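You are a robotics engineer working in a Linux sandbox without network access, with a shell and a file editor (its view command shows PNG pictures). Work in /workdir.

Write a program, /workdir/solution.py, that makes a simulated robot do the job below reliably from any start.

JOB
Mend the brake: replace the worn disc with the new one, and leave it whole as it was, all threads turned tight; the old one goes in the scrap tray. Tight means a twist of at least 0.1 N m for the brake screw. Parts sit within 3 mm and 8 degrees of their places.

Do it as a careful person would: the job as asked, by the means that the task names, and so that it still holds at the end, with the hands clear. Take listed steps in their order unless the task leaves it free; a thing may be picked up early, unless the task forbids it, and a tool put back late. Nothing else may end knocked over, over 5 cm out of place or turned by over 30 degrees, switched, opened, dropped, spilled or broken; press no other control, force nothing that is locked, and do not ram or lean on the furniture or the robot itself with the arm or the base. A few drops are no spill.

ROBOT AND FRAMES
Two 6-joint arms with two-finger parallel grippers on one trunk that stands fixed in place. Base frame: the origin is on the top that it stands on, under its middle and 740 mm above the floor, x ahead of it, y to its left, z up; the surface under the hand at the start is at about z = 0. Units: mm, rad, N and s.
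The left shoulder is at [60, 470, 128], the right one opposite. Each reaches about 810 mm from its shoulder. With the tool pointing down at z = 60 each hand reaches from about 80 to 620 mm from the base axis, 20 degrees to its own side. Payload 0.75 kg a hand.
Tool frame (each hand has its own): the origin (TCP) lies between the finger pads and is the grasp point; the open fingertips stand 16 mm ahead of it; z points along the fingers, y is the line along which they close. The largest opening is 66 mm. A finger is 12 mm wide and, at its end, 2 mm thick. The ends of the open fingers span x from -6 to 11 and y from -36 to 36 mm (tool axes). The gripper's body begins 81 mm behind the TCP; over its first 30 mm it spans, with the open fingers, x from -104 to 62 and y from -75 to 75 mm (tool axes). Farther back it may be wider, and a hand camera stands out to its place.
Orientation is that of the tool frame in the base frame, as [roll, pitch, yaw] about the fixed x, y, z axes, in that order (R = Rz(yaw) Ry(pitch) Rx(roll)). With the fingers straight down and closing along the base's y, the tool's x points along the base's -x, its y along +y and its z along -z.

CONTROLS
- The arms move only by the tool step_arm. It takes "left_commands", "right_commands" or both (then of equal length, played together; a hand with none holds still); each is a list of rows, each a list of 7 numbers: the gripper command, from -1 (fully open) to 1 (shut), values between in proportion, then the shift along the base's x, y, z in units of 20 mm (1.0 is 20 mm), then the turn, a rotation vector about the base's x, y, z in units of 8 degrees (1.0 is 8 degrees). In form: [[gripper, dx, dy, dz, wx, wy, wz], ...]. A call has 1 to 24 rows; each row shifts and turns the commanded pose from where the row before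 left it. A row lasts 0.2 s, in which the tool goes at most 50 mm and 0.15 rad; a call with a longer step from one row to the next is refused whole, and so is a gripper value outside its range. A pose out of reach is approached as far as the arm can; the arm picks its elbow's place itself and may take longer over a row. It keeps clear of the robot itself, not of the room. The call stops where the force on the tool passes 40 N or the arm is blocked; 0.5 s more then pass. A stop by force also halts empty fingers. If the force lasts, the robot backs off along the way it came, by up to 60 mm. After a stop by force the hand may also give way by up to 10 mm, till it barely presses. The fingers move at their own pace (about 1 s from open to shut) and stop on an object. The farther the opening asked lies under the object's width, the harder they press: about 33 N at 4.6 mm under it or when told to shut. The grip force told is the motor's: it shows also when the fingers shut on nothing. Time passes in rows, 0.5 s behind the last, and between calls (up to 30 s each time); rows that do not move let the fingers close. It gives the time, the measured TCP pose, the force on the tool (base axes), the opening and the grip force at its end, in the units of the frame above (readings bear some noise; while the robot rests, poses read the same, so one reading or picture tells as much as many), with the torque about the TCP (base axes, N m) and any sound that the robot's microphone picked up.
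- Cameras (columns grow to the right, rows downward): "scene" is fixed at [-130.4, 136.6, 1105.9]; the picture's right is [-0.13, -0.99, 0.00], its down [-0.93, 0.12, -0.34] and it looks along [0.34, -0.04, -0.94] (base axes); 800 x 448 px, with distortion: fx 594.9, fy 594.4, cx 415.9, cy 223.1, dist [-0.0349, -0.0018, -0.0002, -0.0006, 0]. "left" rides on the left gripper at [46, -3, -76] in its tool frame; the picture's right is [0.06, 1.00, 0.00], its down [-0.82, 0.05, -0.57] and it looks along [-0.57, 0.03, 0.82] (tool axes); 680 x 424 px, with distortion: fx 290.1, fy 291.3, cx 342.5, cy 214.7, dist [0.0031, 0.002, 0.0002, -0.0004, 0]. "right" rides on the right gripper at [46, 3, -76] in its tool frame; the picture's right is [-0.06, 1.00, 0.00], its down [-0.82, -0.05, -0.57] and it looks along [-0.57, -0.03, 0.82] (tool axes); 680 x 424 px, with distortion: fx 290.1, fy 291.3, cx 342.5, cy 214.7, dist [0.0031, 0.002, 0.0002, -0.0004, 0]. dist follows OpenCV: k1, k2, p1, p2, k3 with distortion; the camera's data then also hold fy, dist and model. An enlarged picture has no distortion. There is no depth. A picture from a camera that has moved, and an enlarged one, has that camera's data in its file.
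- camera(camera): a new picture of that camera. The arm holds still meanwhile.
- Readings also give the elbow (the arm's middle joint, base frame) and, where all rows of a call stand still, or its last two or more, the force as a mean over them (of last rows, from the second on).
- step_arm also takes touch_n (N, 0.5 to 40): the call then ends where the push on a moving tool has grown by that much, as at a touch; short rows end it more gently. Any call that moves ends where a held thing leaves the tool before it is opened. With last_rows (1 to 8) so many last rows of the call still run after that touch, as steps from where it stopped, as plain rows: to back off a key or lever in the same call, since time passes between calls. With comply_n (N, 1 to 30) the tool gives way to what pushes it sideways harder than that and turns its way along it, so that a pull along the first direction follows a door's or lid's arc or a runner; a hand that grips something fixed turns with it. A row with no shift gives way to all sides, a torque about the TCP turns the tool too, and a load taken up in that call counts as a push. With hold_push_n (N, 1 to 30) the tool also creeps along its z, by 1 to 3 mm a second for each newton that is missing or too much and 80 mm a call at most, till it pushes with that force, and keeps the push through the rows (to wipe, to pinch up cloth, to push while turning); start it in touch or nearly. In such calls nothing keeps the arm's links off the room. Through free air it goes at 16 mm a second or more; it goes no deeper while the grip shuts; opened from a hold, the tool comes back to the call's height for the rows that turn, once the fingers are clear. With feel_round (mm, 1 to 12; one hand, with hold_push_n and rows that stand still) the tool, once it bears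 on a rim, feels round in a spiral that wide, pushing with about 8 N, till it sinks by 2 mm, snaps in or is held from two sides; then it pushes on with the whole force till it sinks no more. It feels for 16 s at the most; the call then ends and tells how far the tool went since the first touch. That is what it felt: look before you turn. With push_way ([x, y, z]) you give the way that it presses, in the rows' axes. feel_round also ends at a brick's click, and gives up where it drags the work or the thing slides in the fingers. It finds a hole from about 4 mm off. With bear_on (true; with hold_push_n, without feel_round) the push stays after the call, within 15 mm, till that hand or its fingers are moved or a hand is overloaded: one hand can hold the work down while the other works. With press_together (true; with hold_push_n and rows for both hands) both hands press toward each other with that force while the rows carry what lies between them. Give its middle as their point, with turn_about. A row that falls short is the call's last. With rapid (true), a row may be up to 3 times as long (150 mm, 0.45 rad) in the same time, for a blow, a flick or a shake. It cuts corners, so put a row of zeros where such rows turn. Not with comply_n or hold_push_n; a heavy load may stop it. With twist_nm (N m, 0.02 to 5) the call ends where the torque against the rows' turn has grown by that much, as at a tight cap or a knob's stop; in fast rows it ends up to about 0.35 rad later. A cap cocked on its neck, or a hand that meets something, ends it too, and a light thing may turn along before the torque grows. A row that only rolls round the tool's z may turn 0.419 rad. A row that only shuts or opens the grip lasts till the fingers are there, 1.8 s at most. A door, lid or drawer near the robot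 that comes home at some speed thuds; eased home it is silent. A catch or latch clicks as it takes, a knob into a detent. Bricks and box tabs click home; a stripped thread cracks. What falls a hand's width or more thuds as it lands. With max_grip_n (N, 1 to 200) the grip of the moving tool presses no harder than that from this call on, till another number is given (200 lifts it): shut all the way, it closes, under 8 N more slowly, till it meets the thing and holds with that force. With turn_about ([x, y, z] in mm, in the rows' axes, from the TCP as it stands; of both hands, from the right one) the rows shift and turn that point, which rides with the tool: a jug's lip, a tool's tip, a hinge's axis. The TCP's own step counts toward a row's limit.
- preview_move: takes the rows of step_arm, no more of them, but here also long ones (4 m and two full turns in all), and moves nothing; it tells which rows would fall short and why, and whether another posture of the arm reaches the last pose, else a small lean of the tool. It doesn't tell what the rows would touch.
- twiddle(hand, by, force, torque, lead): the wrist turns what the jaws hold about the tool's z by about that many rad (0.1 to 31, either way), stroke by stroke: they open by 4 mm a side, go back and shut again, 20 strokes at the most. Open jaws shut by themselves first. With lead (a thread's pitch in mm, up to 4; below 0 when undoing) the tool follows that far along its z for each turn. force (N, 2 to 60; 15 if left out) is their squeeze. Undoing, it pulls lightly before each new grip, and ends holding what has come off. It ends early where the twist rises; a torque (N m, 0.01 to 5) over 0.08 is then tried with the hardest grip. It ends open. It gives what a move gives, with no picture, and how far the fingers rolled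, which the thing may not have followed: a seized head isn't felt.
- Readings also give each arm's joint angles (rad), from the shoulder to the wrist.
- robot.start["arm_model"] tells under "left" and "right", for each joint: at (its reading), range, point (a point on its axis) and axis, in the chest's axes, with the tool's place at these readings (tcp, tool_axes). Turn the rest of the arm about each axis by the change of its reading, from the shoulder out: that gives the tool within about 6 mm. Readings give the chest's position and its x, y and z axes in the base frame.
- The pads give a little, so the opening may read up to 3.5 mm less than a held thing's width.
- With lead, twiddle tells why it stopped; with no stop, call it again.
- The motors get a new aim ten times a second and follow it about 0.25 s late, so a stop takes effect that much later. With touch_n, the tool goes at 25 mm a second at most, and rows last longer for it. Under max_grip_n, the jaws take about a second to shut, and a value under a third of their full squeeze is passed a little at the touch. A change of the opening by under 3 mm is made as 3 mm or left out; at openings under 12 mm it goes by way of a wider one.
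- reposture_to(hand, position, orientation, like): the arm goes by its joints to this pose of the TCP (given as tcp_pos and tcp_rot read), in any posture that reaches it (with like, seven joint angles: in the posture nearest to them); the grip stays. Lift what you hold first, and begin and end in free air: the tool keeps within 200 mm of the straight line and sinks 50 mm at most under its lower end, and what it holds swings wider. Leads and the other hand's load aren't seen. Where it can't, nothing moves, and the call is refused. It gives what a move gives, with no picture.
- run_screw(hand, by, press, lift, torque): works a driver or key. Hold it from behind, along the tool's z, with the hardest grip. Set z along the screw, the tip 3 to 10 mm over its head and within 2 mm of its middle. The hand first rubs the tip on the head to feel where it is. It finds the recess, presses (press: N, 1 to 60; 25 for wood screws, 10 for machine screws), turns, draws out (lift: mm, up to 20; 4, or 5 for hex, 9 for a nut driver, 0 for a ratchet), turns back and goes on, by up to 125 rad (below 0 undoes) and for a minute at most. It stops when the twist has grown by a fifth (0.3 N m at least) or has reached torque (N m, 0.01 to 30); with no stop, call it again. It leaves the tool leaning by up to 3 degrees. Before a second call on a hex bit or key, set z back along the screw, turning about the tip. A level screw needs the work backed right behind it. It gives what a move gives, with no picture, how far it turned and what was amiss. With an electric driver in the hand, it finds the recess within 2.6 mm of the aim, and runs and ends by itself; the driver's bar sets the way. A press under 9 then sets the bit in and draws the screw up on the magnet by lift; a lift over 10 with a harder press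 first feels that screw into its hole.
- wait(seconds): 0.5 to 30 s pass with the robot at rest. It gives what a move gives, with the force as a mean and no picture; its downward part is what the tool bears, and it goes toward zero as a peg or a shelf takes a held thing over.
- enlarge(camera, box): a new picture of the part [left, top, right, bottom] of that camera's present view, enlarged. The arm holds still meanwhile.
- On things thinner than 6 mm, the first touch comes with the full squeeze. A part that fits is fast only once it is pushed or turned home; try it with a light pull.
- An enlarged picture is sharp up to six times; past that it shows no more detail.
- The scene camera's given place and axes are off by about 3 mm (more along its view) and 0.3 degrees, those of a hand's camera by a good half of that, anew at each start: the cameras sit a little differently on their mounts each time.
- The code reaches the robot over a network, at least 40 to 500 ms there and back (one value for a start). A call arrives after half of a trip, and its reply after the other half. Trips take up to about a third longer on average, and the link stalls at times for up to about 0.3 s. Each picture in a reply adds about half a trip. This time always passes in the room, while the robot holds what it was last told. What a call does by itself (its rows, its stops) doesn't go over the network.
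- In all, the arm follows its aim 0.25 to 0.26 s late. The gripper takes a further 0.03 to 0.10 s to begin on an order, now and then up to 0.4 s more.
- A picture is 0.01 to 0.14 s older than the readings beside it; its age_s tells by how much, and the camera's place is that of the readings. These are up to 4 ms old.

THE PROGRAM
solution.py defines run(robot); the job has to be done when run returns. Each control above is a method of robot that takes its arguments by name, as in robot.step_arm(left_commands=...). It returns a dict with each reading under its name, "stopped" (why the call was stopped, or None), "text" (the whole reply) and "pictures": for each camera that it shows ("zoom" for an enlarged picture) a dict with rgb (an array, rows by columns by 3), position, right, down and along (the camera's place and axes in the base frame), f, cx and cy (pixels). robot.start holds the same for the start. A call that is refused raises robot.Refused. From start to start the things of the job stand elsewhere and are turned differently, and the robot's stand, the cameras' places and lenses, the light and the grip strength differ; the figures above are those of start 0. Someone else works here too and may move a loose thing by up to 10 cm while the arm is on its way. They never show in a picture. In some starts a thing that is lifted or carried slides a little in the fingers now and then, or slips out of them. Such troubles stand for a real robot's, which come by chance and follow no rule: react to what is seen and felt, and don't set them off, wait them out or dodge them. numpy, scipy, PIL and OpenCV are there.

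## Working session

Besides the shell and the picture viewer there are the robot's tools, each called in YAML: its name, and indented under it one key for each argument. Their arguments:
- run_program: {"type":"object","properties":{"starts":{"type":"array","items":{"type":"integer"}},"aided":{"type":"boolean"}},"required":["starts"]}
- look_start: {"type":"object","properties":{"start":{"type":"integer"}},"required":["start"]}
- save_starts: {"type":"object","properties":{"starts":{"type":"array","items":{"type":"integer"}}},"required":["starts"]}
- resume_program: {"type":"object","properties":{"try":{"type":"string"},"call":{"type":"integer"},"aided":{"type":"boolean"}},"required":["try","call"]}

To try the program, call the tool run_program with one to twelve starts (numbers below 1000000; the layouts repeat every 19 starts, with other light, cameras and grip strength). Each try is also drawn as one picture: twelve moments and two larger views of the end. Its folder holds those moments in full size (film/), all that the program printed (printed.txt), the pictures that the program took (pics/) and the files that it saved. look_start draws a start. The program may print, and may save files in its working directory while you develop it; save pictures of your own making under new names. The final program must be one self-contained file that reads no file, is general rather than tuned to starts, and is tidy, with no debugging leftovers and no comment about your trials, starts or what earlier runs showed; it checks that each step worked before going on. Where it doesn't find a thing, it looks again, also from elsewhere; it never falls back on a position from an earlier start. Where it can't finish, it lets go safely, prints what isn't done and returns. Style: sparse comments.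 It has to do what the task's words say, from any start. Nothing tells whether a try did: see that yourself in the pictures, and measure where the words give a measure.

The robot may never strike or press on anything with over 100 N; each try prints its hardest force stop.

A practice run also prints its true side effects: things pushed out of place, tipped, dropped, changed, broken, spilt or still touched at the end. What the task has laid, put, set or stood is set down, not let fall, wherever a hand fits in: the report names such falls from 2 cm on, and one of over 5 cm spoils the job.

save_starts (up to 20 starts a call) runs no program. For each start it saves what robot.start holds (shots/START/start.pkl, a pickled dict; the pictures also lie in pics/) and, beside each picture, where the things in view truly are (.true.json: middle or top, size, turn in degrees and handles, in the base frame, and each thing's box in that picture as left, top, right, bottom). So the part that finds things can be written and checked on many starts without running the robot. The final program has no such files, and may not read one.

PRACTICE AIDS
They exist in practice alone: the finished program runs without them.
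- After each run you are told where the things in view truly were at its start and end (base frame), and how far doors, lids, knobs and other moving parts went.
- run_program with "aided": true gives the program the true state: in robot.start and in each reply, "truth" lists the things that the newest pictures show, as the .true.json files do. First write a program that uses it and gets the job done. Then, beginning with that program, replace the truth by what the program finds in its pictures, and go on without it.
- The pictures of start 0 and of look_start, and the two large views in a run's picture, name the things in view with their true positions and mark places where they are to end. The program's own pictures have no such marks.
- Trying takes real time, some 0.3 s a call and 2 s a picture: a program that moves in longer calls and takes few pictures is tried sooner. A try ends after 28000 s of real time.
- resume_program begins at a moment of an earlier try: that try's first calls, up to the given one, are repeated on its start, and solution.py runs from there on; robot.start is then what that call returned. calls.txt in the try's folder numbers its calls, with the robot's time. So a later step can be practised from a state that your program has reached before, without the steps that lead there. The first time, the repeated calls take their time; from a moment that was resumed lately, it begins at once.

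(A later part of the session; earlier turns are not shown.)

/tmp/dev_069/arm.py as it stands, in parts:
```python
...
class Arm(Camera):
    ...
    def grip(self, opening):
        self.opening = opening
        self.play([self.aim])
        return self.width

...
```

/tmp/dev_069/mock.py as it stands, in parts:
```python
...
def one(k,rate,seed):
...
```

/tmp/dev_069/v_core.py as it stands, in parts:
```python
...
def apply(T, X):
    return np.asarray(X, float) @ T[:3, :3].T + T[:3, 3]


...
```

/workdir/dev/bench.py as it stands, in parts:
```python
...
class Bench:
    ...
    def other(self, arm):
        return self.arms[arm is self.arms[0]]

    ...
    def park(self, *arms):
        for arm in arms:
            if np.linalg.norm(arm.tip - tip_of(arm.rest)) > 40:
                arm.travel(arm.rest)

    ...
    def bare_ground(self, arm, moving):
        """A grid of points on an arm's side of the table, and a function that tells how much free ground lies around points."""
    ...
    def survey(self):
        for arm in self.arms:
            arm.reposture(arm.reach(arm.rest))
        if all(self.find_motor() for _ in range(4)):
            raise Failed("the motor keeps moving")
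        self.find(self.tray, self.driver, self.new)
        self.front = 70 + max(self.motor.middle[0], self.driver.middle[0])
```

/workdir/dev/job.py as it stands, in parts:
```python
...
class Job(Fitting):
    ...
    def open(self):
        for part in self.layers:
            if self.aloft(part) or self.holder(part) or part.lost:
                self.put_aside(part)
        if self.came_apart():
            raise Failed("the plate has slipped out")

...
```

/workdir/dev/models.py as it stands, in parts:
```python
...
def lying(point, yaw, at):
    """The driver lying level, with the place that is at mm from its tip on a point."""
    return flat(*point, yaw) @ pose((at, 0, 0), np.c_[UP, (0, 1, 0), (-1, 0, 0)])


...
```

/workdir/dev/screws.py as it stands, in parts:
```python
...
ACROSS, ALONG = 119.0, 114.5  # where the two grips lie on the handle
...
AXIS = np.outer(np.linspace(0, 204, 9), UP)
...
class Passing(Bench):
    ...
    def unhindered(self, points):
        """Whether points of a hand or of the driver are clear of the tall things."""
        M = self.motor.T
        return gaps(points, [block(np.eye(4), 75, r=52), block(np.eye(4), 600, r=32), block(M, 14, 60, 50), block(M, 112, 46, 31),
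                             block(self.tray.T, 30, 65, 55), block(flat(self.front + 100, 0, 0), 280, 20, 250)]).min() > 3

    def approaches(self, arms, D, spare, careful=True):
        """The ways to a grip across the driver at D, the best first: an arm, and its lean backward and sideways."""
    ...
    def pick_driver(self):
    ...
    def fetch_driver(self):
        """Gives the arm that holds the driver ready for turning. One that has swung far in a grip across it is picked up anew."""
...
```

```bash
cd /workdir && cat dev/parts.py dev/job.py
```

```text
# ---------------------------------------------------------------- the parts

PLAY = 12.0  # how much wider than a part the fingers open
SHAFT_TOP = 104.0


def alike(A, B):
    return np.linalg.norm(tip_of(A) - tip_of(B)) < 20 and np.linalg.norm(rotvec(inv(A) @ B)) < 0.4


def plate_shows(view, T):
    """Whether the plate's lower edge is seen under a housing at T. On the table it is lost in the mirrored ground."""
    T = inv(view.T) @ T
    X, uv, normal, _ = edge_points(view, T, [Solid("plate", [lozenge(83.5), lozenge(92)])], [(T, HOUSING)], 3)
    band = np.abs(((view.project(apply(T, X + 8 * UP)) - uv) * normal).sum(1)) * (X[:, 2] < 84)
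    offset, clear = edge_peaks(view, uv, normal, 6)
    shown = (clear * (np.abs(offset) < 0.12 * band[:, None] + 0.5)).max(1)[band > band.max() / 2]
    log("plate shows %.2f" % shown.mean(), len(shown), "band %.0f" % band.max())  # DEV
    return shown.mean() > 0.36


def screws_hang(view, T):
    """With no plate under the housing, the ground pushes both its screws up."""
    log("heads stand", [round(head_rise(view, T, end), 1) for end in (1, -1)], apply(T, (0, 0, 92)))  # DEV
    return min(head_rise(view, T, end) for end in (1, -1)) < 1.8


class Fitting(Screwing):
    def strain(self, arm, T, part, blocks):
        """How hard it is for a hand to stand at T and over it: for its reach, and for the room around it."""
        spare = next((s for s in (0.06, 0.04, 0.02) if all(arm.reach(raised(T, z), s) is not None for z in (0, 40))), None)
        if spare is None:
            return np.inf
        fingers = gaps(apply(raised(T, 6), finger_points(part.span + PLAY, (0, 5, 10, 16, 24, 34, 46))), blocks).min()
        body = apply(T, BODY_POINTS)
        room = min(2.5 * fingers, gaps(body, blocks).min(), body[:, 2].min() - 9)
        return np.inf if room < 4 else (0.06 - spare) * 25 + max(0, 14 - room) / 7 + max(0, body[:, 0].max() - 290) / 40

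    def plan(self, part, goals):
        """The easiest way to bring a part to one of the goals: its cost, the arm, the grip and the goal."""
        if part.lost:
            raise Failed(f"the {part.name} is not found")
        blocks, start, best = self.blocks(part), self.where(part), (np.inf, None, None, None)
        holder, start = self.holder(part), raised(start, max(0, 3 - apply(start, part.pivot)[2]))
        if lean(start) > 8:  # what lies tilted may be set down so
            goals = goals + [pose(G[:3, 3], rolled(np.eye(4), heading(G) - heading(start))[:3, :3] @ start[:3, :3])
                             for G in goals if not self.aloft(part, G)]
        ways = [(0, holder, inv(holder.hold))] if holder else [(cost, arm, H) for cost, H in part.grips for arm in self.arms if not arm.load]
        for cost, arm, H in ways:
            if cost < best[0] and not holder:
                cost += self.strain(arm, start @ H, part, blocks) + sum(alike(start @ H, T) for T in self.missed)
            for G in goals:
                if cost < best[0]:
                    best = min(best, (cost + self.strain(arm, G @ H, part, blocks), arm, H, G), key=lambda way: way[0])
        log("plan", part.name, "%.2f" % best[0], *((best[1].side, "lean %.0f" % lean(best[2]), "cam", (start @ best[2])[:3, 0], apply(best[3], part.pivot)) if best[1] else ()))  # DEV
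        return best

    def clearings(self, arm, part):
        """Poses for a part on bare ground within an arm's easy reach, the best places first."""
        side, start, (X, room) = np.sign(arm.rest[1, 3]), self.where(part), self.bare_ground(arm, part)
        spare, out = room(X) - part.radius - 8, X[..., 0] + 0.24 * side * X[..., 1] - 215
        cost = np.abs(out) / 40 - np.minimum(spare, 20) / 8 + np.linalg.norm(X - apply(start, part.pivot), axis=2) / 300
        cost[(spare <= 0) | (X[..., 0] > self.front)] = np.inf
        while np.isfinite(cost.min()):
            at = X[np.unravel_index(cost.argmin(), cost.shape)]
            cost[np.linalg.norm(X - at, axis=2) < 30] = np.inf
            poses = [flat(*at[:2], 4 - part.foot, heading(start) + a) for a in np.radians(sorted(range(-180, 180, 15), key=abs))]
            yield [T for T in poses if room(apply(T, np.outer((1, -1), (part.length, 0, 0)))).min() > 8]

    def see_part(self, arm, part, reach):
        """Bring a hand and a part into one frame: by the motor if the part sits on it."""
        if part.seated:
            return self.sight(arm, reach)
        view = arm.picture(apply(part.T, part.corners), 1.45 + reach / 25)
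        others = [(self.motor.T, BARE[:3] + STUDS)] + [(self.where(self.housing), HOUSING)] * (part is self.plate)
        T = part.fit(view, [part.T], reach + 5, others, (0, -10, 10) if reach > 15 else (0,), 1.0 if reach > 15 else 0.4)
        if T is None:
            raise Failed(f"the {part.name} is not where it was")
        part.T = T

    def see_load(self, arm, view=None, strict=False):
        """Strictly, it must not have tilted in the fingers; nor may the cover have sunk, as it does when it loses its plate."""
        part, guess = arm.load, arm.true @ arm.hold
        view = view or arm.picture(apply(guess, part.corners), 1.3)
        T = part.fit(view, [guess], 0, doubt=0.4, least=0.8)
        if T is None:
            hinge = pose(part.pivot)
            swings = [guess @ hinge @ pose(R=rot(a * inv(arm.hold)[:3, 1])) @ inv(hinge) for a in (0, -0.2, 0.2, -0.4, 0.4)]
            T = part.fit(view, swings, 8, turns=(0, -10, 10))
        if T is None:
            raise Failed(f"the {part.name} is not seen in the hand")
        arm.hold = inv(arm.true) @ T
        arm.focus = apply(arm.hold, part.foot * UP)
        sunk = (part.pivot - apply(inv(guess) @ T, part.pivot))[2]
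        if strict and (lean(inv(guess) @ T) > 7 or part is self.cover and sunk > 3.5):
            raise Failed(f"the {part.name} has slid in the fingers")
        return T

    def grasp(self, part, goals):
        """Grip a part so that it can be brought to one of the goals. Gives the arm and that goal."""
        for _ in range(3):
            cost, arm, H, G = self.plan(part, goals)
            if arm is None:
                raise Failed(f"the {part.name} is out of reach")
            before = self.where(part)
            arm.opening, arm.focus = OPEN, apply(inv(H), part.pivot)
            self.go(arm, arm.first([raised(backed(before @ H, 60 - up), up) for up in (0, 30, 60)], 0.02))
            self.see_part(arm, part, 25)
            start = self.where(part)
            if lean(inv(before) @ start) < 5 and self.strain(arm, start @ H, part, self.blocks(part)) < cost + 1:
                break
        arm.opening = part.span + PLAY
        arm.move(raised(start @ H, 20), 20)
        self.see_part(arm, part, 0)
        start = self.where(part)
        T = raised(start @ H, -2.5 * (part.seated and part in (self.cover, self.plate)))
        self.missed.append(T)
        arm.settle(raised(T, 18), 1.2, 3.0, 1.5, 4)
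        arm.follow([raised(T, z) for z in (14, 10, 6)])
        arm.settle(arm.above(T, 4), 1.0, 2.0, 2.0, 5)
        arm.sink(-arm.miss(T)[0][2])
        log("take", part.name, *arm.miss(T), arm.force, arm.reply["clock"])  # DEV
        if np.linalg.norm(arm.miss(T)[0]) > 4.5 or abs(arm.grip(0) - part.span) > 5:
            raise Failed(f"the {part.name} was missed")
        log("   gripped", arm.width, *arm.miss(T), arm.force)  # DEV
        self.missed.pop()
        arm.load, arm.hold = part, inv(arm.true) @ start
        self.refuge = start if self.aloft(part, G) else G
        return arm, G

    def take(self, part, goals):
        if self.holder(part):
            _, arm, _, G = self.plan(part, goals)
            if arm is None:
                raise Failed(f"the {part.name} can't be brought to its place")
            return arm, G
        arm, G = self.grasp(part, goals)
        self.lift(arm)
        part.T = self.see_load(arm, strict=self.aloft(part, G))
        return arm, G

    def lift(self, arm):
        part, T = arm.load, arm.true
        if self.aloft(part, T @ arm.hold) and not arm.creep(raised(T, 9), -7):
            arm.creep(T, 3)
            self.let_go(arm)
            raise Failed(f"the {part.name} does not come off")
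        log("   lifted", *arm.miss(T), arm.force)  # DEV
        self.seat(part, False)
        arm.follow([raised(T, z) for z in (3, 6, 10, 15, 19, 24, 32, 40) if z > -arm.miss(T)[0][2]])

    def unload(self, arm):
        """Get rid of a part after a failure."""
        part = arm.load
        if part.seated:
            return self.let_go(arm)
        foot = apply(arm.true @ arm.hold, part.foot * UP) - self.motor.middle
        if np.hypot(*foot[:2]) < 70 and -20 < foot[2] < 30:
            self.lift(arm)
        if self.aloft(part, self.refuge):
            return self.put_aside(part)
        self.set_down(arm, self.refuge)

    def let_go(self, arm):
        part, arm.load = arm.load, None
        part.T, T = arm.true @ arm.hold, arm.true
        arm.grip(part.span + PLAY)
        arm.follow([raised(T, z) for z in (5, 12, 22, 40)])

    def set_down(self, arm, G):
        """Lower the load till the ground bears it."""
        part, T = arm.load, G @ inv(arm.hold)
        self.go(arm, raised(T, 28))
        arm.settle(arm.above(T, 15), 2, 3, 2, 3)
        arm.creep(raised(T, -25), 5)
        log("   down", arm.miss(T)[0], arm.force)  # DEV
        if arm.miss(T)[0][2] < -17:
            self.refuge = arm.true @ arm.hold @ pose(100 * UP)
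            raise Failed(f"something lies where the {part.name} is to go")
        self.let_go(arm)
        self.see_part(arm, part, 8)

    def put_aside(self, part):
        self.busy = part
        arm = self.holder(part) or self.plan(part, [self.where(part)])[1]
        for goals in islice(self.clearings(arm, part), 8) if arm else ():
            if self.plan(part, goals)[1]:
                return self.set_down(*self.take(part, goals))
        raise Failed(f"the {part.name} can't be put aside")

    def side_views(self, part):
        """Pictures of a part from aside, the easiest first."""
        T, blocks, views = self.where(part), self.blocks(part), []
        middle = apply(T, part.pivot)
        for arm, turn in product(self.arms, np.radians(range(0, 360, 15))):
            way = circle(1, 0)[round((heading(T) + turn) * 24 / np.pi) % 48]
            H = hand_pose(middle + 110 * way + 125 * UP, np.arctan2(way[1], way[0]))
            sight_line = np.linspace(middle + 45 * unit(way + UP), apply(H, arm.mount[:3, 3]), 20)
            if not arm.load and gaps(sight_line, blocks[1:]).min() > 18:
                views.append((self.strain(arm, H, part, blocks) + np.cos(turn) ** 2 + np.linalg.norm(arm.tip - tip_of(H)) / 300, arm, H))
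        for cost, arm, H in sorted(views, key=lambda view: view[0])[:6:3]:
            if cost < np.inf:
                arm.opening = OPEN
                self.go(arm, H)
                yield arm.picture(apply(T, part.corners), 2.2)

    def came_apart(self):
        """The plate can slip out from under the housing unfelt. If it has, they are two from now on."""
        if self.cover not in self.layers:
            return False
        missing = False
        for view in self.side_views(self.cover):
            T = self.housing.fit(view, [self.where(self.cover)], 25, turns=(0, -6, 6))
            if T is not None:
                missing = not (plate_shows(view, T) if self.aloft(self.cover) else screws_hang(view, T))
                if not missing:
                    break
        if missing:
            self.layers[:], self.busy = [self.housing, self.plate], self.plate
            self.housing.T = self.where(self.cover)
            self.plate.T, self.plate.lost = pose((self.motor.middle - self.housing.middle) / 2) @ self.housing.T, True
            self.seat(self.plate, False)
        return missing

    def scrap(self, part):
        self.busy, goals = part, [self.tray.T @ flat(0, 0, 8, a) for a in np.radians(range(0, 360, 20))]
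        if not self.aloft(part) and self.plan(part, goals)[1] is None:
            self.put_aside(part)
        arm, G = self.take(part, goals)
        self.go(arm, raised(G @ inv(arm.hold), 110))
        view, before = arm.picture(), self.tray.T
        held = [(self.see_load(arm, view), part.body)]
        T = self.tray.fit(view, [before], 30, held, (0, -8, 8))
        for guess in self.tray.guesses(view) if T is None else ():
            T = self.tray.fit(view, [guess], 45, held, self.tray.turns)
        if T is None:
            self.put_aside(part)
            self.find(self.tray, near=self.tray.middle)
            raise Failed("the tray is not where it was")
        self.tray.T = self.tray.settled(T)
        self.refuge = pose((self.tray.T - before)[:3, 3] * (1, 1, 0)) @ G
        self.set_down(arm, self.refuge)

    def scrapped(self, part):
        x, y, z = apply(inv(self.tray.T) @ self.where(part), part.pivot)
        return not part.lost and not self.holder(part) and abs(x) < 48 and abs(y) < 38 and z < 20

    def watch_load(self, arm, reach):
        """See the part in the hand and the motor behind it."""
        part = arm.load
        marks = np.vstack([apply(self.motor.T, oblong(55, 45, 60)), apply(arm.true @ arm.hold, part.corners)])
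        view = arm.picture(marks, 1.05 + reach / 80)
        self.align(arm, view, reach, [(self.see_load(arm, view, True), part.body)])

    def wriggle(self, arm, T):
        """Roll a part that sticks to and fro, under the push that is on it, till it is down at T."""
        for turn in np.radians([3, 3, -3, -3, -3, -3, 3, 3]):
            if arm.miss(T)[0][2] < 0:
                arm.play([rolled(arm.aim, turn)] * 2)
                log("   rolled", *arm.miss(T), arm.force)  # DEV

    def thread(self, arm, G, entry, tight):
        """Lower the load past a height at which it may catch. A tight fit is pushed harder."""
        def over(z):
            return raised(G @ inv(arm.hold), z)

        for _ in range(4):
            for across in (0.7, 0.4):
                self.watch_load(arm, 0)
                arm.settle(arm.above(over(entry), 3), across, 1.2, 2 * across, 8)
            log("hover", *arm.miss(over(0)), arm.reply["clock"], arm.bias * 1000)  # DEV
            arm.creep(over(entry - 3.5), 10 if tight else 5)
            if tight:
                self.wriggle(arm, over(entry - 3.2))
            self.watch_load(arm, 0)
            log("   sunk", *arm.miss(over(0)), arm.force)  # DEV
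            if arm.miss(over(entry - 3.2))[0][2] > 0:
                return
            arm.creep(over(entry + 2), -8)
        raise Failed(f"the {arm.load.name} does not go on")

    def see_on_motor(self, arm, part, guesses, reach):
        """Whether a part shows on the motor, near one of the guesses."""
        arm.opening = OPEN
        self.overlook(arm, arm.roll)
        view = self.sight(arm, 12 + reach, [(guesses[0], part.body)])
        for _ in range(2):
            T = part.fit(view, guesses, reach, turns=part.turns if reach else (0, -4, 4), doubt=1.0 if reach else 0.3,
                         least=0.75 if reach else None)
            if T is None:
                return False
            self.align(arm, view, 0, [(T, part.body)])
            guesses, reach = [T], 0
        part.T = T
        log("   left", apply(inv(self.motor.T) @ T, part.pivot), np.degrees(rotvec(inv(self.motor.T) @ T)), "misfit %.1f" % self.misfit(part), [(t["name"][:5], t["centre"], t["yaw"], t["tilt"]) for t in TRUTH[0].get("truth", []) if t["name"] in ("joint motor", "new disc", "pressure plate", "green magnet housing", "brake screw") and "centre" in t])  # DEV
        return True

    def misfit(self, part):
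        """How far the rim of a part lies from where it should on the motor."""
        rim = part.pivot + np.outer((1, -1), (min(PITCH, part.length), 0, 0))
        return min(np.linalg.norm((apply(part.T, rim) - apply(G, rim)) * (1, 1, 0.6), axis=1).max() for G in self.seats(part))

    def trace(self, part):
        """Find a part again: on the motor, if there is room for it, else on the table."""
        G, part.T = self.seats(part)[0], self.where(part)
        self.seat(part, False)
        over = (self.housing, self.plate, self.worn, self.new) if part.body is DISC else (self.housing,)
        if not any(other.seated for other in over) and (self.aloft(part) or part.lost):
            free = [arm for arm in self.arms if not arm.load]
            arm = min(free, key=lambda arm: np.linalg.norm(arm.points[0] - self.motor.middle))
            if self.see_on_motor(arm, part, [G, raised(G, 16)], 20):
                part.T, part.lost = rolled(part.T, np.pi * (part.T[:3, 0] @ G[:3, 0] < 0)), False
                return self.seat(part, self.misfit(part) < 3)
        self.find(part, near=part.middle)

    def mount(self, part):
        self.busy = part
        if self.plan(part, self.seats(part))[0] > 3.5:
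            self.put_aside(part)
        arm, G = self.take(part, self.seats(part))
        tall, T = SHAFT_TOP - G[2, 3] - part.foot, G @ inv(arm.hold)
        beside = [pose(T[:3, :2] @ (30, y) * (1, 1, 0) + (x, 0, tall + 30)) @ T for y in (-65, 65, -40, 40, 0) for x in (0, 20, 40, 60)]
        self.go(arm, arm.first([P for P in beside if np.hypot(*P[:2, 3]) > 130] + [raised(T, tall + 30)], 0.03))
        self.watch_load(arm, 25)
        arm.move(raised(G @ inv(arm.hold), tall + 24), 25)
        arm.settle(raised(G @ inv(arm.hold), tall + 12), 1.5, 3, 2, 3)
        self.thread(arm, G, tall, False)
        if tall - 5 > part.snug + 8:
            arm.follow([raised(G @ inv(arm.hold), z) for z in np.linspace(tall - 8, part.snug + 6, 3)])
        self.thread(arm, G, part.snug, True)
        arm.creep(raised(G @ inv(arm.hold), -1.0), 7)
        self.wriggle(arm, raised(G @ inv(arm.hold), 2.2))
        log("   seated", *arm.miss(G @ inv(arm.hold)), arm.force)  # DEV
        self.let_go(arm)
        if not self.see_on_motor(arm, part, [G], 0) or self.misfit(part) > 4:
            raise Failed(f"the {part.name} does not lie on its seat")
        self.seat(part, True)

    def straighten(self, part):
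        """Turn a part right where it lies on the motor."""
        self.busy = part
        arm, G = self.grasp(part, self.seats(part))
        arm.focus = apply(arm.hold, part.pivot)
        for _ in range(3):
            self.watch_load(arm, 0)
            turn = heading(G @ inv(arm.true @ arm.hold))
            log("straighten", np.degrees(turn), *arm.miss(G @ inv(arm.hold)), arm.force)  # DEV
            if abs(turn) > 0.012:
                arm.settle(spun(arm.true, arm.focus, turn), 1.0, 2.0, 0.4, 4)
        self.let_go(arm)
        if not self.see_on_motor(arm, part, [G], 0):
            raise Failed(f"the {part.name} does not lie on its seat")


# ---------------------------------------------------------------- the job


class Job(Fitting):
    def __init__(self, robot):
        super().__init__(robot)
        self.screws = [Screw(1), Screw(-1)]
        self.steps = [("finding the things", self.survey),
                      ("undoing the screws", self.loosen),
                      ("laying the driver down", self.clear_hands),
                      ("taking the cover off", self.open),
                      ("putting the worn disc in the scrap tray", self.discard),
                      ("fitting the new disc", self.renew),
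                      ("putting the cover back", self.close),
                      ("tightening the screws", self.fasten),
                      ("putting the driver back", self.return_driver)]

    def loosen(self):
        for screw in self.screws:
            if screw.home != OUT:
                self.undo(screw)

    def clear_hands(self):
        """A new disc that lies awkwardly is moved first, while the driver is not in the way."""
        if self.holder(self.driver) and not self.new.lost and 1.5 < self.plan(self.new, [self.new.T])[0] < np.inf:
            self.put_aside(self.new)
        self.return_driver()

    def open(self):
        for part in self.layers:
            if self.aloft(part) or self.holder(part) or part.lost:
                self.put_aside(part)
        if self.came_apart():
            raise Failed("the plate has slipped out")

    def discard(self):
        if not self.scrapped(self.worn):
            self.scrap(self.worn)
        if not self.scrapped(self.worn):
            raise Failed("the worn disc is not in the tray")

    def renew(self):
        if not self.new.seated:
            self.mount(self.new)

    def close(self):
        """The housing lies loose on the plate, and is set right by itself if its screws are off the posts."""
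        if self.housing in self.layers and self.aloft(self.housing) and not self.plate.seated:
            self.put_aside(self.housing)
        for part in self.layers[::-1]:
            if not part.seated:
                self.mount(part)
        if self.came_apart():
            raise Failed("the plate has slipped out")
        self.housing.T, self.layers[:] = self.layers[0].T, [self.housing, self.plate]
        if self.misfit(self.housing) > 1.3:
            self.straighten(self.housing)

    def fasten(self):
        """The first screw is only started, so that the cover can still shift for the second."""
        self.run_in(self.screws[0], 1.5)
        for screw in self.screws[::-1]:
            if screw.home != IN:
                self.tighten(screw)

    def withdraw(self):
        """Get the hands out of whatever they were at, set a held part down and park."""
        for arm in sorted(self.arms, key=lambda arm: arm.load is not None):
            with suppress(Failed, self.robot.Refused):
                if isinstance(arm.load, Part):
                    self.unload(arm)
                elif not arm.load and np.linalg.norm(arm.tip - tip_of(arm.rest)) > 40:
                    arm.grip(min(OPEN, max(arm.opening, arm.width + 10)))
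                    arm.move(arm.first([backed(arm.true, by) for by in (115, 50, 20, 0)]), 20)
            with suppress(Failed, self.robot.Refused):
                self.park(arm)

    def look_again(self):
        """Find the motor again, and the thing that was being handled."""
        thing, body = self.busy, self.motor.body
        if self.motor.T is None or thing is self.motor:
            return
        with suppress(Failed, self.robot.Refused):
            self.motor.body = BARE
            self.find_motor()
        self.motor.body = body
        with suppress(Failed, self.robot.Refused):
            if thing is self.driver and not self.holder(thing):
                self.find(thing, near=thing.middle)
            elif not self.holder(thing):
                self.trace(thing)
                if thing is self.cover and self.came_apart():
                    self.trace(self.plate)

    def work(self):
        """Go through the steps; gives those that are left undone."""
        at, failures = FIRST[0], [0] * len(self.steps)
        while at < len(self.steps):
            name, step = self.steps[at]
            try:
                step()
                at += 1
                save("step%d" % at, self)  # DEV
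            except (Failed, self.robot.Refused) as trouble:
                print(f"{name}: {trouble}")
                log("TROUBLE", name, trouble, max(a.reply["clock"] for a in self.arms)); traceback.print_exc(file=LOGF)  # DEV
                if STOP[0] or max(a.reply["clock"] for a in self.arms) > 2600 or sum(failures) > 9: raise  # DEV
                failures[at] += 1
                if failures[at] > 6:
                    break
                if step == self.open and self.cover.seated and failures[at] == 2:
                    at = 1
                    for screw in self.screws:
                        screw.place(THREAD, 0, THREAD)
                self.withdraw()
                self.look_again()
        return [name for name, _ in self.steps[at:]]

    def give_up(self):
        self.withdraw()
        with suppress(Failed, self.robot.Refused):
            self.return_driver()
        for arm in self.arms:
            with suppress(Failed, self.robot.Refused):
                if arm.load:
                    self.abandon(arm)
        self.withdraw()

    def abandon(self, arm):
        """Lower whatever is still held till it touches, and open."""
        place = np.array([self.motor.middle[0] + 30, 0.55 * arm.rest[1, 3], 0])
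        tilt = np.radians(45 * (arm.load is self.driver and from_behind(arm)))
        poses = [leaning(place, toward, tilt, 0) for toward in np.radians(range(0, 360, 45))]
        T = arm.first([raised(T, 30 - apply(T @ arm.hold, arm.load.corners)[:, 2].min()) for T in poses])
        self.go(arm, T)
        for z in range(5, 50, 5):
            if arm.force[2] < 10:
                arm.follow([raised(T, -z)])
        arm.load = None
        arm.grip(OPEN)


def run(robot):
    robot = Spy(robot)  # DEV
    job = Job(robot)
    left = job.work()
    if left:
        job.give_up()
    print("Not done: " + "; ".join(left) if left else "The brake is mended.")
```

```bash
cd /workdir && cat dev/mock.py; cat dev/models.py
```

```text
"""Kinematic smoke test of solution.py: python mock.py [fault rate] layouts..."""
import sys, pickle, time, os, traceback; os.chdir('/tmp'); sys.path.insert(0,'/workdir'); sys.dont_write_bytecode=True
import numpy as np
import solution as S
from solution import *
L=pickle.load(open('/workdir/dev/layouts.pkl','rb'))
class Refused(Exception): pass
class Mock:
    Refused=Refused
    def __init__(self,k,rate,seed):
        self.start=pickle.load(open(f'/workdir/shots/{k}/start.pkl','rb')); self._n=0; self.t=0; self.rng=np.random.default_rng(seed); self.rate=rate
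        self.kin={s:Arm(self,s) for s in ('left','right')}
        self.st={s:dict(aim=a.read,q=a.q.copy(),c=a.q.copy(),w=66.0,F=np.zeros(3)) for s,a in self.kin.items()}
        self.rise={1:0.0,-1:0.0}; self.job=None; self.notes=[]
    def fault(self,k=1): return self.rng.random()<self.rate*k
    def reply(self,stopped=None,text='clock'):
        self._n+=1; o=dict(clock=round(self.t,1),stopped=stopped,text=text,pictures={})
        for s,a in self.kin.items():
            st=self.st[s]; T=a.forward(st['q'])
            o.update({s+'_tcp_pos':T[:3,3],s+'_tcp_rot':Rotation.from_matrix(T[:3,:3]).as_euler('xyz'),s+'_joint angles':np.insert(st['q'],2,0),s+'_grip_width':st['w'],s+'_ft_force':st['F'],s+'_torque':T[:3,2]*st.get('tw',0),s+'_grasp_force':0})
        return o
    def pic(self,camera):
        p=dict(self.start['pictures'][camera]); p['rgb']=np.full_like(p['rgb'],128); self.t+=.25; o=self.reply(); o['pictures']={camera:p,'zoom':p}; return o
    def camera(self,camera): return self.pic(camera)
    def enlarge(self,camera,box):
        assert box[2]>box[0] and box[3]>box[1] and min(box)>=0,box
        return self.pic(camera)
    def reposture_to(self,hand,position,orientation,like):
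        st=self.st[hand]; st['c']=np.delete(like,2); st['q']=st['c']-DROOP; st['aim']=self.kin[hand].forward(st['c']); self.t+=3; return self.reply()
    def step_arm(self,twist_nm=None,max_grip_n=None,**kw):
        (key,rows),=kw.items(); s=key.split('_')[0]; a,st=self.kin[s],self.st[s]; job=self.job; arm=job.arms[s=='right']
        assert 1<=len(rows)<=24; text='clock'; stopped=None; roll0=st['q'][5]
        for r in rows:
            r=np.array(r); v=np.radians(r[4:]*8); A=st['aim']; assert np.isfinite(r).all() and abs(r[0])<=1
            pure=np.linalg.norm(r[1:4])*20<1 and np.linalg.norm(np.cross(v,A[:3,2]))<0.01
            assert np.linalg.norm(r[1:4])*20<=50 and np.linalg.norm(v)<=(0.419 if pure else 0.15),r
            st['aim']=pose(A[:3,3]+r[1:4]*20,rot(v)@A[:3,:3]); c=a.solve(st['aim'],st['c']); lim=a.limits+(-.008,.008)
            if np.any(c<lim[:,0]) or np.any(c>lim[:,1]) or np.abs(a.forward(c)-st['aim']).max()>.1:
                text='out of reach'; self.notes.append(('reach',s,self.t,np.round(c,2))); c=np.clip(c,*lim.T)
            st['c']=c; free=c-DROOP-(arm.bias-arm.droop)+self.rng.normal(0,.0015,6)
            st['q']=np.clip(st['q'],free-FRICTION_BAND,free+FRICTION_BAND); self.t+=.2
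        T,J=a.forward(st['q'],True); st['F']=np.zeros(3); st['tw']=0; M=job.motor.T; pen=0
        if isinstance(arm.load,Part):
            P=T@arm.hold; low=apply(P,arm.load.foot*UP); near=np.linalg.norm(low[:2]-M[:2,3])<20
            pen=(apply(job.seats(arm.load)[0],arm.load.foot*UP)[2] if near else 4)-low[2]
        elif arm.load and from_behind(arm):
            tip=(T@arm.hold)[:3,3]
            for e in (1,-1):
                h=apply(M,(e*34,0,103+self.rise[e]))
                if np.linalg.norm(tip[:2]-h[:2])<9 and tip[2]<h[2]-3:
                    pen=h[2]-3-tip[2]; turn=(st['q'][5]-roll0)*a.spin
                    if abs(turn)>.2:
                        self.rise[e]=np.clip(self.rise[e]-turn/6.28*.8,0,4)
                        if self.rise[e]==0 and turn>0:
                            st['tw']=-.4
                            if twist_nm: stopped='the torque grew'
        if pen>0: st['q'][1]+=pen/J[2,1]; st['F'][2]=2*pen
        opening=(1-rows[-1][0])*33
        if opening>0: st['w']=opening
        elif not arm.load and (st['w']>30 and st.get('open',1)):
            st['w']=22.4; tip=tip_of(T)
            if not any(f.name in('grip_driver','pass_on') for f in traceback.extract_stack()):
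                st['w']=[f for f,_ in traceback.walk_stack(None) if f.f_code.co_name=='grasp'][0].f_locals['part'].span
            if self.fault(8): st['w']=0
        elif arm.load and self.fault(.15): st['w']=0
        st['open']=opening>0
        if self.fault(.1): stopped='force'
        if stopped: st['aim']=a.forward(st['q'])
        self.t+=.75; return self.reply(stopped,text)
def one(k,rate,seed):
    S.fit_pose=lambda views,body,T,*a,**kw:(T,0.9,100)
    r=Mock(k,rate,seed)
    S.fit_pose=lambda views,body,T,*a,**kw:(T,0.9 if not r.fault() else .3,100)
    S.locate=lambda view,body,guesses,*a,**kw:(guesses[0],0.9 if not r.fault(2) else .3,100)
    g=lambda n,z=0: flat(*L[k][n]['centre'][:2],z,np.radians(L[k][n]['yaw']))
    D=(g('cross screwdriver',24) if 'cross screwdriver' in L[k] else flat(70,-235,24,1.5))@pose((102,0,0),np.c_[UP,(0,1,0),(-1,0,0)])
    D=pickle.load(open('/workdir/dev/drivers.pkl','rb')).get(k,D)
    true=dict(motor=g('joint motor'),tray=g('scrap tray'),driver=D); true['new disc']=g('new disc',L[k]['new disc']['centre'][2])
    def spot(self,thing,camera,view):
        if r.fault(10): return False
        T=true[thing.name] if thing.T is None else thing.T
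        if isinstance(thing,Part) and np.hypot(*(apply(T,thing.pivot)-self.motor.middle)[:2])<105: T=pose((0,np.sign(T[1,3]-self.motor.T[1,3])*120,0))@T
        thing.T=thing.settled(T); thing.lost=False; return True
    S.Bench.spot=spot
    def rise(self,screw):
        RISE(self,screw); x=r.rise[screw.end]-.2; screw.place(x,x-1.2,x+1.7); return screw.rise
    S.Screwing.measure=rise
    def peaks(view,uv,n,reach,keep=5): return np.zeros((len(uv),1)),np.full((len(uv),1),0.1 if gone[0] else 0.8)
    gone=[False]; S.edge_peaks=peaks; S.screws_hang=lambda v,T: not gone[0]
    def apart(self):
        gone[0]=r.fault(60); return APART(self)
    S.Fitting.came_apart=apart
    def on(self,arm,part,guesses,reach):
        if reach and r.rng.random()<.6: return False
        ok=ON(self,arm,part,guesses,reach)
        if ok and part is self.cover: part.T=rolled(part.T,.05)
        return ok
    S.Fitting.see_on_motor=on
    init=S.Job.__init__
    def spy(self,robot): r.job=self; init(self,robot)
    S.Job.__init__=spy; t=time.time()
    try: S.run(r)
    except Exception: traceback.print_exc(limit=-5,file=sys.stdout)
    S.Job.__init__=init
    print('== layout',k,'sim %.0f s, %d calls, cpu %.0f s'%(r.t,r._n,time.time()-t),r.rise,r.notes[:3],flush=True)
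RISE,APART,ON=S.Screwing.measure,S.Fitting.came_apart,S.Fitting.see_on_motor
class P(pickle.Pickler):
    def reducer_override(self,o):
        assert getattr(type(o),'__module__','')!='solution',o
        return NotImplemented
S.pickle=type('x',(),dict(dump=staticmethod(lambda o,f:P(f).dump(o))))
if os.environ.get('V'): S.log=print
rate=float(sys.argv[1])
for k in sys.argv[2:]: one(int(k)%19,rate,int(k))


# ---------------------------------------------------------------- things

WORKSPACE, BOUNCE = 460.0, 320.0  # how far the things of the job lie from the trunk, or else from where they fell
PITCH = 34.0  # from the shaft to each screw
HEAD_TOP, THREAD = 103.0, 4.0
FRAME = [slab("base", 60, 50, 0, 14, 1), slab("body", 30, 30, 14, 66, 2, 0), slab("top", 46, 31, 66, 76, 1),
         Rim("face", oblong(59, 49, 14.05)), Rim("face", oblong(45, 30, 76.05))]
PLATE = [Solid("plate", [lozenge(84), lozenge(92)])]
BORES = [Rim("bore", circle(r, 92.05, x)) for x, r in ((0, 4.8), (PITCH, 6), (-PITCH, 6))]
HOUSING = [Solid("flange", [lozenge(92), lozenge(98.5), lozenge(99, .5)]), drum("boss", 19, 99, 112, bevel=1),
           Rim("face", circle(18, 112.05)), Rim("hole", circle(5.45, 112.05)), *(drum("head", 5.3, 99, 105, x, 1, 0.0) for x in (PITCH, -PITCH))]
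COVER = PLATE + HOUSING
BARE = FRAME + [Solid("cover", [lozenge(76), lozenge(99), circle(19, 112)], 0)]
TRUNK = [drum("foot", 52, 0, 75), drum("pole", 32, 75, 180)]
HEAD = [drum("head", 5.3, 99, 103, bevel=1.1), Rim("top", circle(4.2, 103.05))]
STUDS = [drum("shaft", 4, 84, 104, bevel=0.8), Rim("end", circle(3.2, 104.05)),
         *(drum("post", 5.5, 76, 92, x, 0.8) for x in (PITCH, -PITCH)), *(Rim("top", circle(r, 92.05, x)) for x in (PITCH, -PITCH) for r in (3.9, 4.65))]
HUB = [Solid("hub", [oblong(7, 7, 76), oblong(7, 7, 83.2), oblong(6.2, 6.2, 84)], 0), Rim("top", oblong(6.2, 6.2, 84.05))]
LINING = [drum("disc", 23, 76, 84), Rim("core", circle(14, 84.05))]
WHOLE = FRAME + LINING + COVER
DISC = [drum("disc", 23, -4, 4), Rim("core", circle(14, 4.05)), Rim("hole", oblong(7.4, 7.4, 4.05))]
TRAY = [Solid("tray", [rounded(65, 54.6, 7.8, z) for z in (0, 26.4)]),
        Rim("brim", rounded(65, 54.6, 7.8, 26.45)), Rim("inside", rounded(62.7, 52.3, 5.7, 26.45))]


def squarish(r, z, power=2.7):
    points = circle(1, 0, n=40)
    return points * r / (np.abs(points) ** power).sum(1, keepdims=True) ** (1 / power) + z * UP


# The driver's frame: the origin at its tip, z toward its handle, x up as it lies.
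DRIVER = [Solid("shaft", [circle(r, z, n=24) for z, r in ((0, 0.7), (3, 2.5), (6, 3), (103, 3))]),
          Solid("collar", [squarish(r, z) for z, r in ((101.8, 7), (104, 10.6), (107, 12), (111, 12.1), (117, 11.1))]),
          Solid("waist", [squarish(10.9, z) for z in (112, 130)], 0),
          Solid("grip", [squarish(r, z) for z, r in ((126.1, 11.8), (136, 13.5), (146, 14.75), (156, 15), (187, 15.1),
                                                     (195, 14.6), (199, 13.3), (202, 8.2), (203.6, 4))]),
          Rim("band", squarish(11.9, 126)), Rim("band", squarish(15.2, 186.8))]


def lying(point, yaw, at):
    """The driver lying level, with the place that is at mm from its tip on a point."""
    return flat(*point, yaw) @ pose((at, 0, 0), np.c_[UP, (0, 1, 0), (-1, 0, 0)])


def driver_guesses(view):
    """Poses in which the handle's blue collar, dark grip and blue end all fall on their colours."""
    blue, dark = colour_mask(view, "blue"), colour_mask(view, "dark")
    marks = [(z, blue) for z in (108, 114, 120, 191, 195, 199)] + [(z, dark & ~blue) for z in range(134, 184, 8)]
    for patch in patches(view, "blue", 30, 80, 2200):
        for at in (114, 195):
            poses = [lying((*patch[:2, 3], 24), yaw, at) for yaw in np.radians(np.arange(0, 360, 3))]
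            uv = view.pixels(np.vstack([apply(T, [(6, 0, z) for z, _ in marks]) for T in poses]))
            hits = [mask[round(v), round(u)] if seen else 0.4
                    for (u, v), seen, (_, mask) in zip(uv, view.inside(uv), marks * len(poses))]
            score = np.reshape(hits, (len(poses), -1)).mean(1)
            best = np.argmax(sum(np.roll(score, k) for k in range(-4, 5)))
            if score[best] > 0.6:
                yield poses[best]


class Thing:
    """Something to be found and handled; T is its pose as last seen."""

    def __init__(self, name, body, pivot, heights, spread, turns, guesses, least=0.6, narrowest=0.0, weight=0.0):
        self.name, self.body, self.pivot, self.heights, self.spread = name, body, np.array(pivot, float), heights, spread
        self.turns, self.least, self.narrowest, self.weight = turns, least, narrowest, weight
        self.guesses = guesses or self.outlines
        points = np.vstack([piece.points for piece in body])
        low, high = points.min(0), points.max(0)
        self.corners = np.array([np.where([k & 1, k & 2, k & 4], high, low) for k in range(8)])
        self.T, self.seated, self.lost = None, False, False

    @property
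    def middle(self):
        return apply(self.T, self.pivot)

    def off(self, T, point):
        return np.linalg.norm(apply(T, self.pivot) - point)

    def may_lie(self, T):
        at = apply(T, self.pivot)
        return np.hypot(*at[:2]) < WORKSPACE or self.T is not None and np.hypot(*(at - self.middle)[:2]) < BOUNCE

    def differs(self, T, by, degrees):
        return self.off(T, self.middle) > by or abs(wrap(heading(T) - heading(self.T))) > np.radians(degrees)

    def settled(self, T, way=UP):
        """T shifted along a way to a height at which the thing can lie."""
        z = apply(T, self.pivot)[2]
        return pose(way * (np.clip(z, *self.heights) - z) / way[2]) @ T

    def fit(self, view, guesses, reach, others=(), turns=(0,), doubt=1.0, least=None):
        """The thing's pose near one of the guesses, or None where the picture doesn't bear it out."""
        spread = np.multiply(self.spread, doubt)
        T, share, count = best_fit(locate(view, self.body, [spun(guess, self.pivot, turn) for turn in np.radians(turns)],
                                          spread, others, reach, self.pivot) for guess in guesses)
        if reach > 15 and share < 0.88 and isinstance(self, Part) and self.T is not None:
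            tilted = locate(view, self.body, self.cocked(T), spread, others, 0, self.pivot)
            T, share, count = tilted if tilted[1] > max(share + 0.08, 0.7) else (T, share, count)
        log("  fit", self.name, "%.2f %d" % (share, count), apply(T, self.pivot), apply(T, self.pivot) - apply(guesses[0], self.pivot), np.degrees(rotvec(inv(guesses[0]) @ T)))  # DEV
        return T if share > (least or self.least) and count > 20 else None


class Part(Thing):
    """A flat part, gripped across its middle. In its own frame, its underside is at foot and the fingertips go to level.
    Its last snug mm onto the motor are a close fit."""

    def __init__(self, name, body, foot, level, span, snug, weight, ways, tilts, sides, turns, guesses):
        super().__init__(name, body, (0, 0, foot + 4), (4, 15), (8, 8, 6, 6, 6, 6), turns, guesses, 0.6, span - 10, weight)
        self.foot, self.span, self.snug = foot, span, snug
        self.length, self.radius = self.corners[-1, :2]
        self.grips = []
        for toward, awkward in ways:
            for tilt in tilts:
                H = leaning(level * UP, np.radians(toward), np.radians(tilt), 5.2 - abs(tilt) / 12)
                for side in sides:
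                    axis = pose(level * UP) @ flat(0, 0, 0, np.radians(toward))
                    swung = axis @ pose(R=rot((np.radians(side), 0, 0))) @ inv(axis) @ H
                    self.grips.append((awkward + (tilt / 28) ** 2 - min(tilt, 0) / 30 + (side / 5) ** 2, raised(swung, 0.25 * abs(side))))
        self.grips.sort(key=lambda grip: grip[0])

    def outlines(self, view):
        """The few places on the table, around where the part was last, at which its edges show best."""
        x, y, found = *self.middle[:2], []
        guesses = [flat(x, y, 2 - self.foot, turn) for turn in np.radians(self.turns)]
        for T in search_pose(view.from_above(np.array([x, y, 10]), 300), self.body, guesses, (), 260, self.pivot, 0, 3):
            if all(self.off(T, apply(other, self.pivot)) > 40 for other in found):
                found.append(T)
        return found[:3]

    def cocked(self, T):
        """T tilted every way."""
        at = pose(self.pivot)
        return [T @ at @ pose(R=rot(0.35 * axis)) @ inv(at) for axis in circle(1, 0, n=6)]


def by_colour(kind, z, least, most, up=0.0):
    return lambda view: (raised(T, up) for T in patches(view, kind, z, least, most))


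def block(T, top, a=0.0, b=0.0, r=0.0, x=0.0, y=0.0):
    """A rounded box that stands on the table, for keeping clear of things."""
    return (*apply(T, (x, y, 0))[:2], heading(T), a, b, r, top)


def gaps(points, blocks):
    """Distance of points (..., 3) from the nearest block."""
    x, y, yaw, a, b, r, top = np.array(blocks).T
    dx, dy = points[..., :1] - x, points[..., 1:2] - y
    u, v = np.abs(dx * np.cos(yaw) + dy * np.sin(yaw)) - a, np.abs(dy * np.cos(yaw) - dx * np.sin(yaw)) - b
    side = np.hypot(np.maximum(u, 0), np.maximum(v, 0)) + np.minimum(np.maximum(u, v), 0) - r
    over = points[..., 2:] - top
    return (np.hypot(np.maximum(side, 0), np.maximum(over, 0)) + np.minimum(np.maximum(side, over), 0)).min(-1)
```

```bash
cd /workdir && ./mk.sh "" bench.py screws.py parts.py job.py && cat > dev/t42.py <<'E'
import sys; ks=sys.argv[1:]; sys.argv=['x','0']
exec(open('/workdir/dev/mock.py').read())
def run(robot):
    job=S.Job(robot); job.survey()
    arm=job.fetch_driver(); job.park(*job.arms); side=np.sign(arm.rest[1,3])
    D=lying((300,side*480,14),0.5,ACROSS)
    arm.load=None; arm.grip(66); job.driver.T=D
    arm=job.pick_driver(); other=job.other(arm)
    X,room=job.bare_ground(arm,job.driver)
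    R=room(X)
    print(arm.side,X.shape,R.shape,R.max(),job.motor.middle)
    for row in R[::10,::10]: print(' '.join('%3d'%v for v in row))
    spots = sorted(X[::8, ::8].reshape(-1, 3), key=lambda at: np.linalg.norm(at - other.points[0]))
    poses = [lying((*at[:2], 15), yaw, ACROSS) for at in spots for yaw in np.radians(range(0, 360, 20))]
    ok=[D for D in poses if room(apply(D, AXIS)).min() > 22]; print(len(ok))
    ok=[D for D in ok if job.unhindered(apply(D, AXIS))]; print(len(ok))
    for D in ok[:20]:
        t=time.time(); print(np.round(apply(D,AXIS[::4])[:,:2]).tolist(), next(job.approaches([other],D,.04),(0,))[1:], next(job.approaches([arm],D,.04),(0,))[1:], time.time()-t)
S.run=run
for k in ks: one(int(k),0,int(k))
E
python dev/t42.py 4
```

```text
right (140, 240, 3) (140, 240) 68.0 [125.  18.  90.]
  2   2   0   0   0   0   0   0   0   0   0   0   0   0   0   0   0   0   0   0   0   0   0   0
  0   0   0   0   0   0   0   0   0   0   0   0   0   0   0   0   0   0   0   0   6   0   0   0
  0   0   0   0   0  16  11   4   0   0   0   0   0   0   0   0   0   4  10  17  12   0   0   0
  0   0   0   0   0  14  30  23  17   4   0   0   0   0   0   0  15  23  29  36  20   4   0   0
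  0   0   0   0   0  12  32  42  22   2   0   0   0   0   0   0  15  35  47  47  31  15   2   0
  0   0   0   0   0  10  30  40  20   0   0   0   0   0   0   0  12  32  52  59  43  29  17   7
  0   0   2   4   6  12  31  40  20   0   0   0   0   0   0   0  12  32  52  58  56  45  33  20
  2  20  22  24  25  28  40  40  20   0   0   0   0   0   0   0  12  32  40  38  36  36  34  20
  2  22  38  38  36  36  34  33  20   0   0   0   0   0   0   0  12  20  20  18  16  16  14  12
  2  20  18  18  16  16  14  14  12   0   0   0   0   0   0   0   2   2   0   0   0   0   0   0
  2   0   0   0   0   0   0   0   0   0   0   0   0   0   0   0   0   0   0   0   0   0   0   0
  0   0   0   0   0   0   0   0   0   0   0   0   0   0   0   0   0   0   0   0   0   0   0   0
  0   0   0   0   0   0   0   0   0   0   0   0   0   0   0   0   0   0   0   0   0   0   0   0
  0   0   0   0   0   0   0   0   0   0   0   0   0   0   0   0   0   0   0   0   0   0   0   0
0
0
== layout 4 sim 117 s, 73 calls, cpu 2 s {1: 0.0, -1: 0.0} []
```

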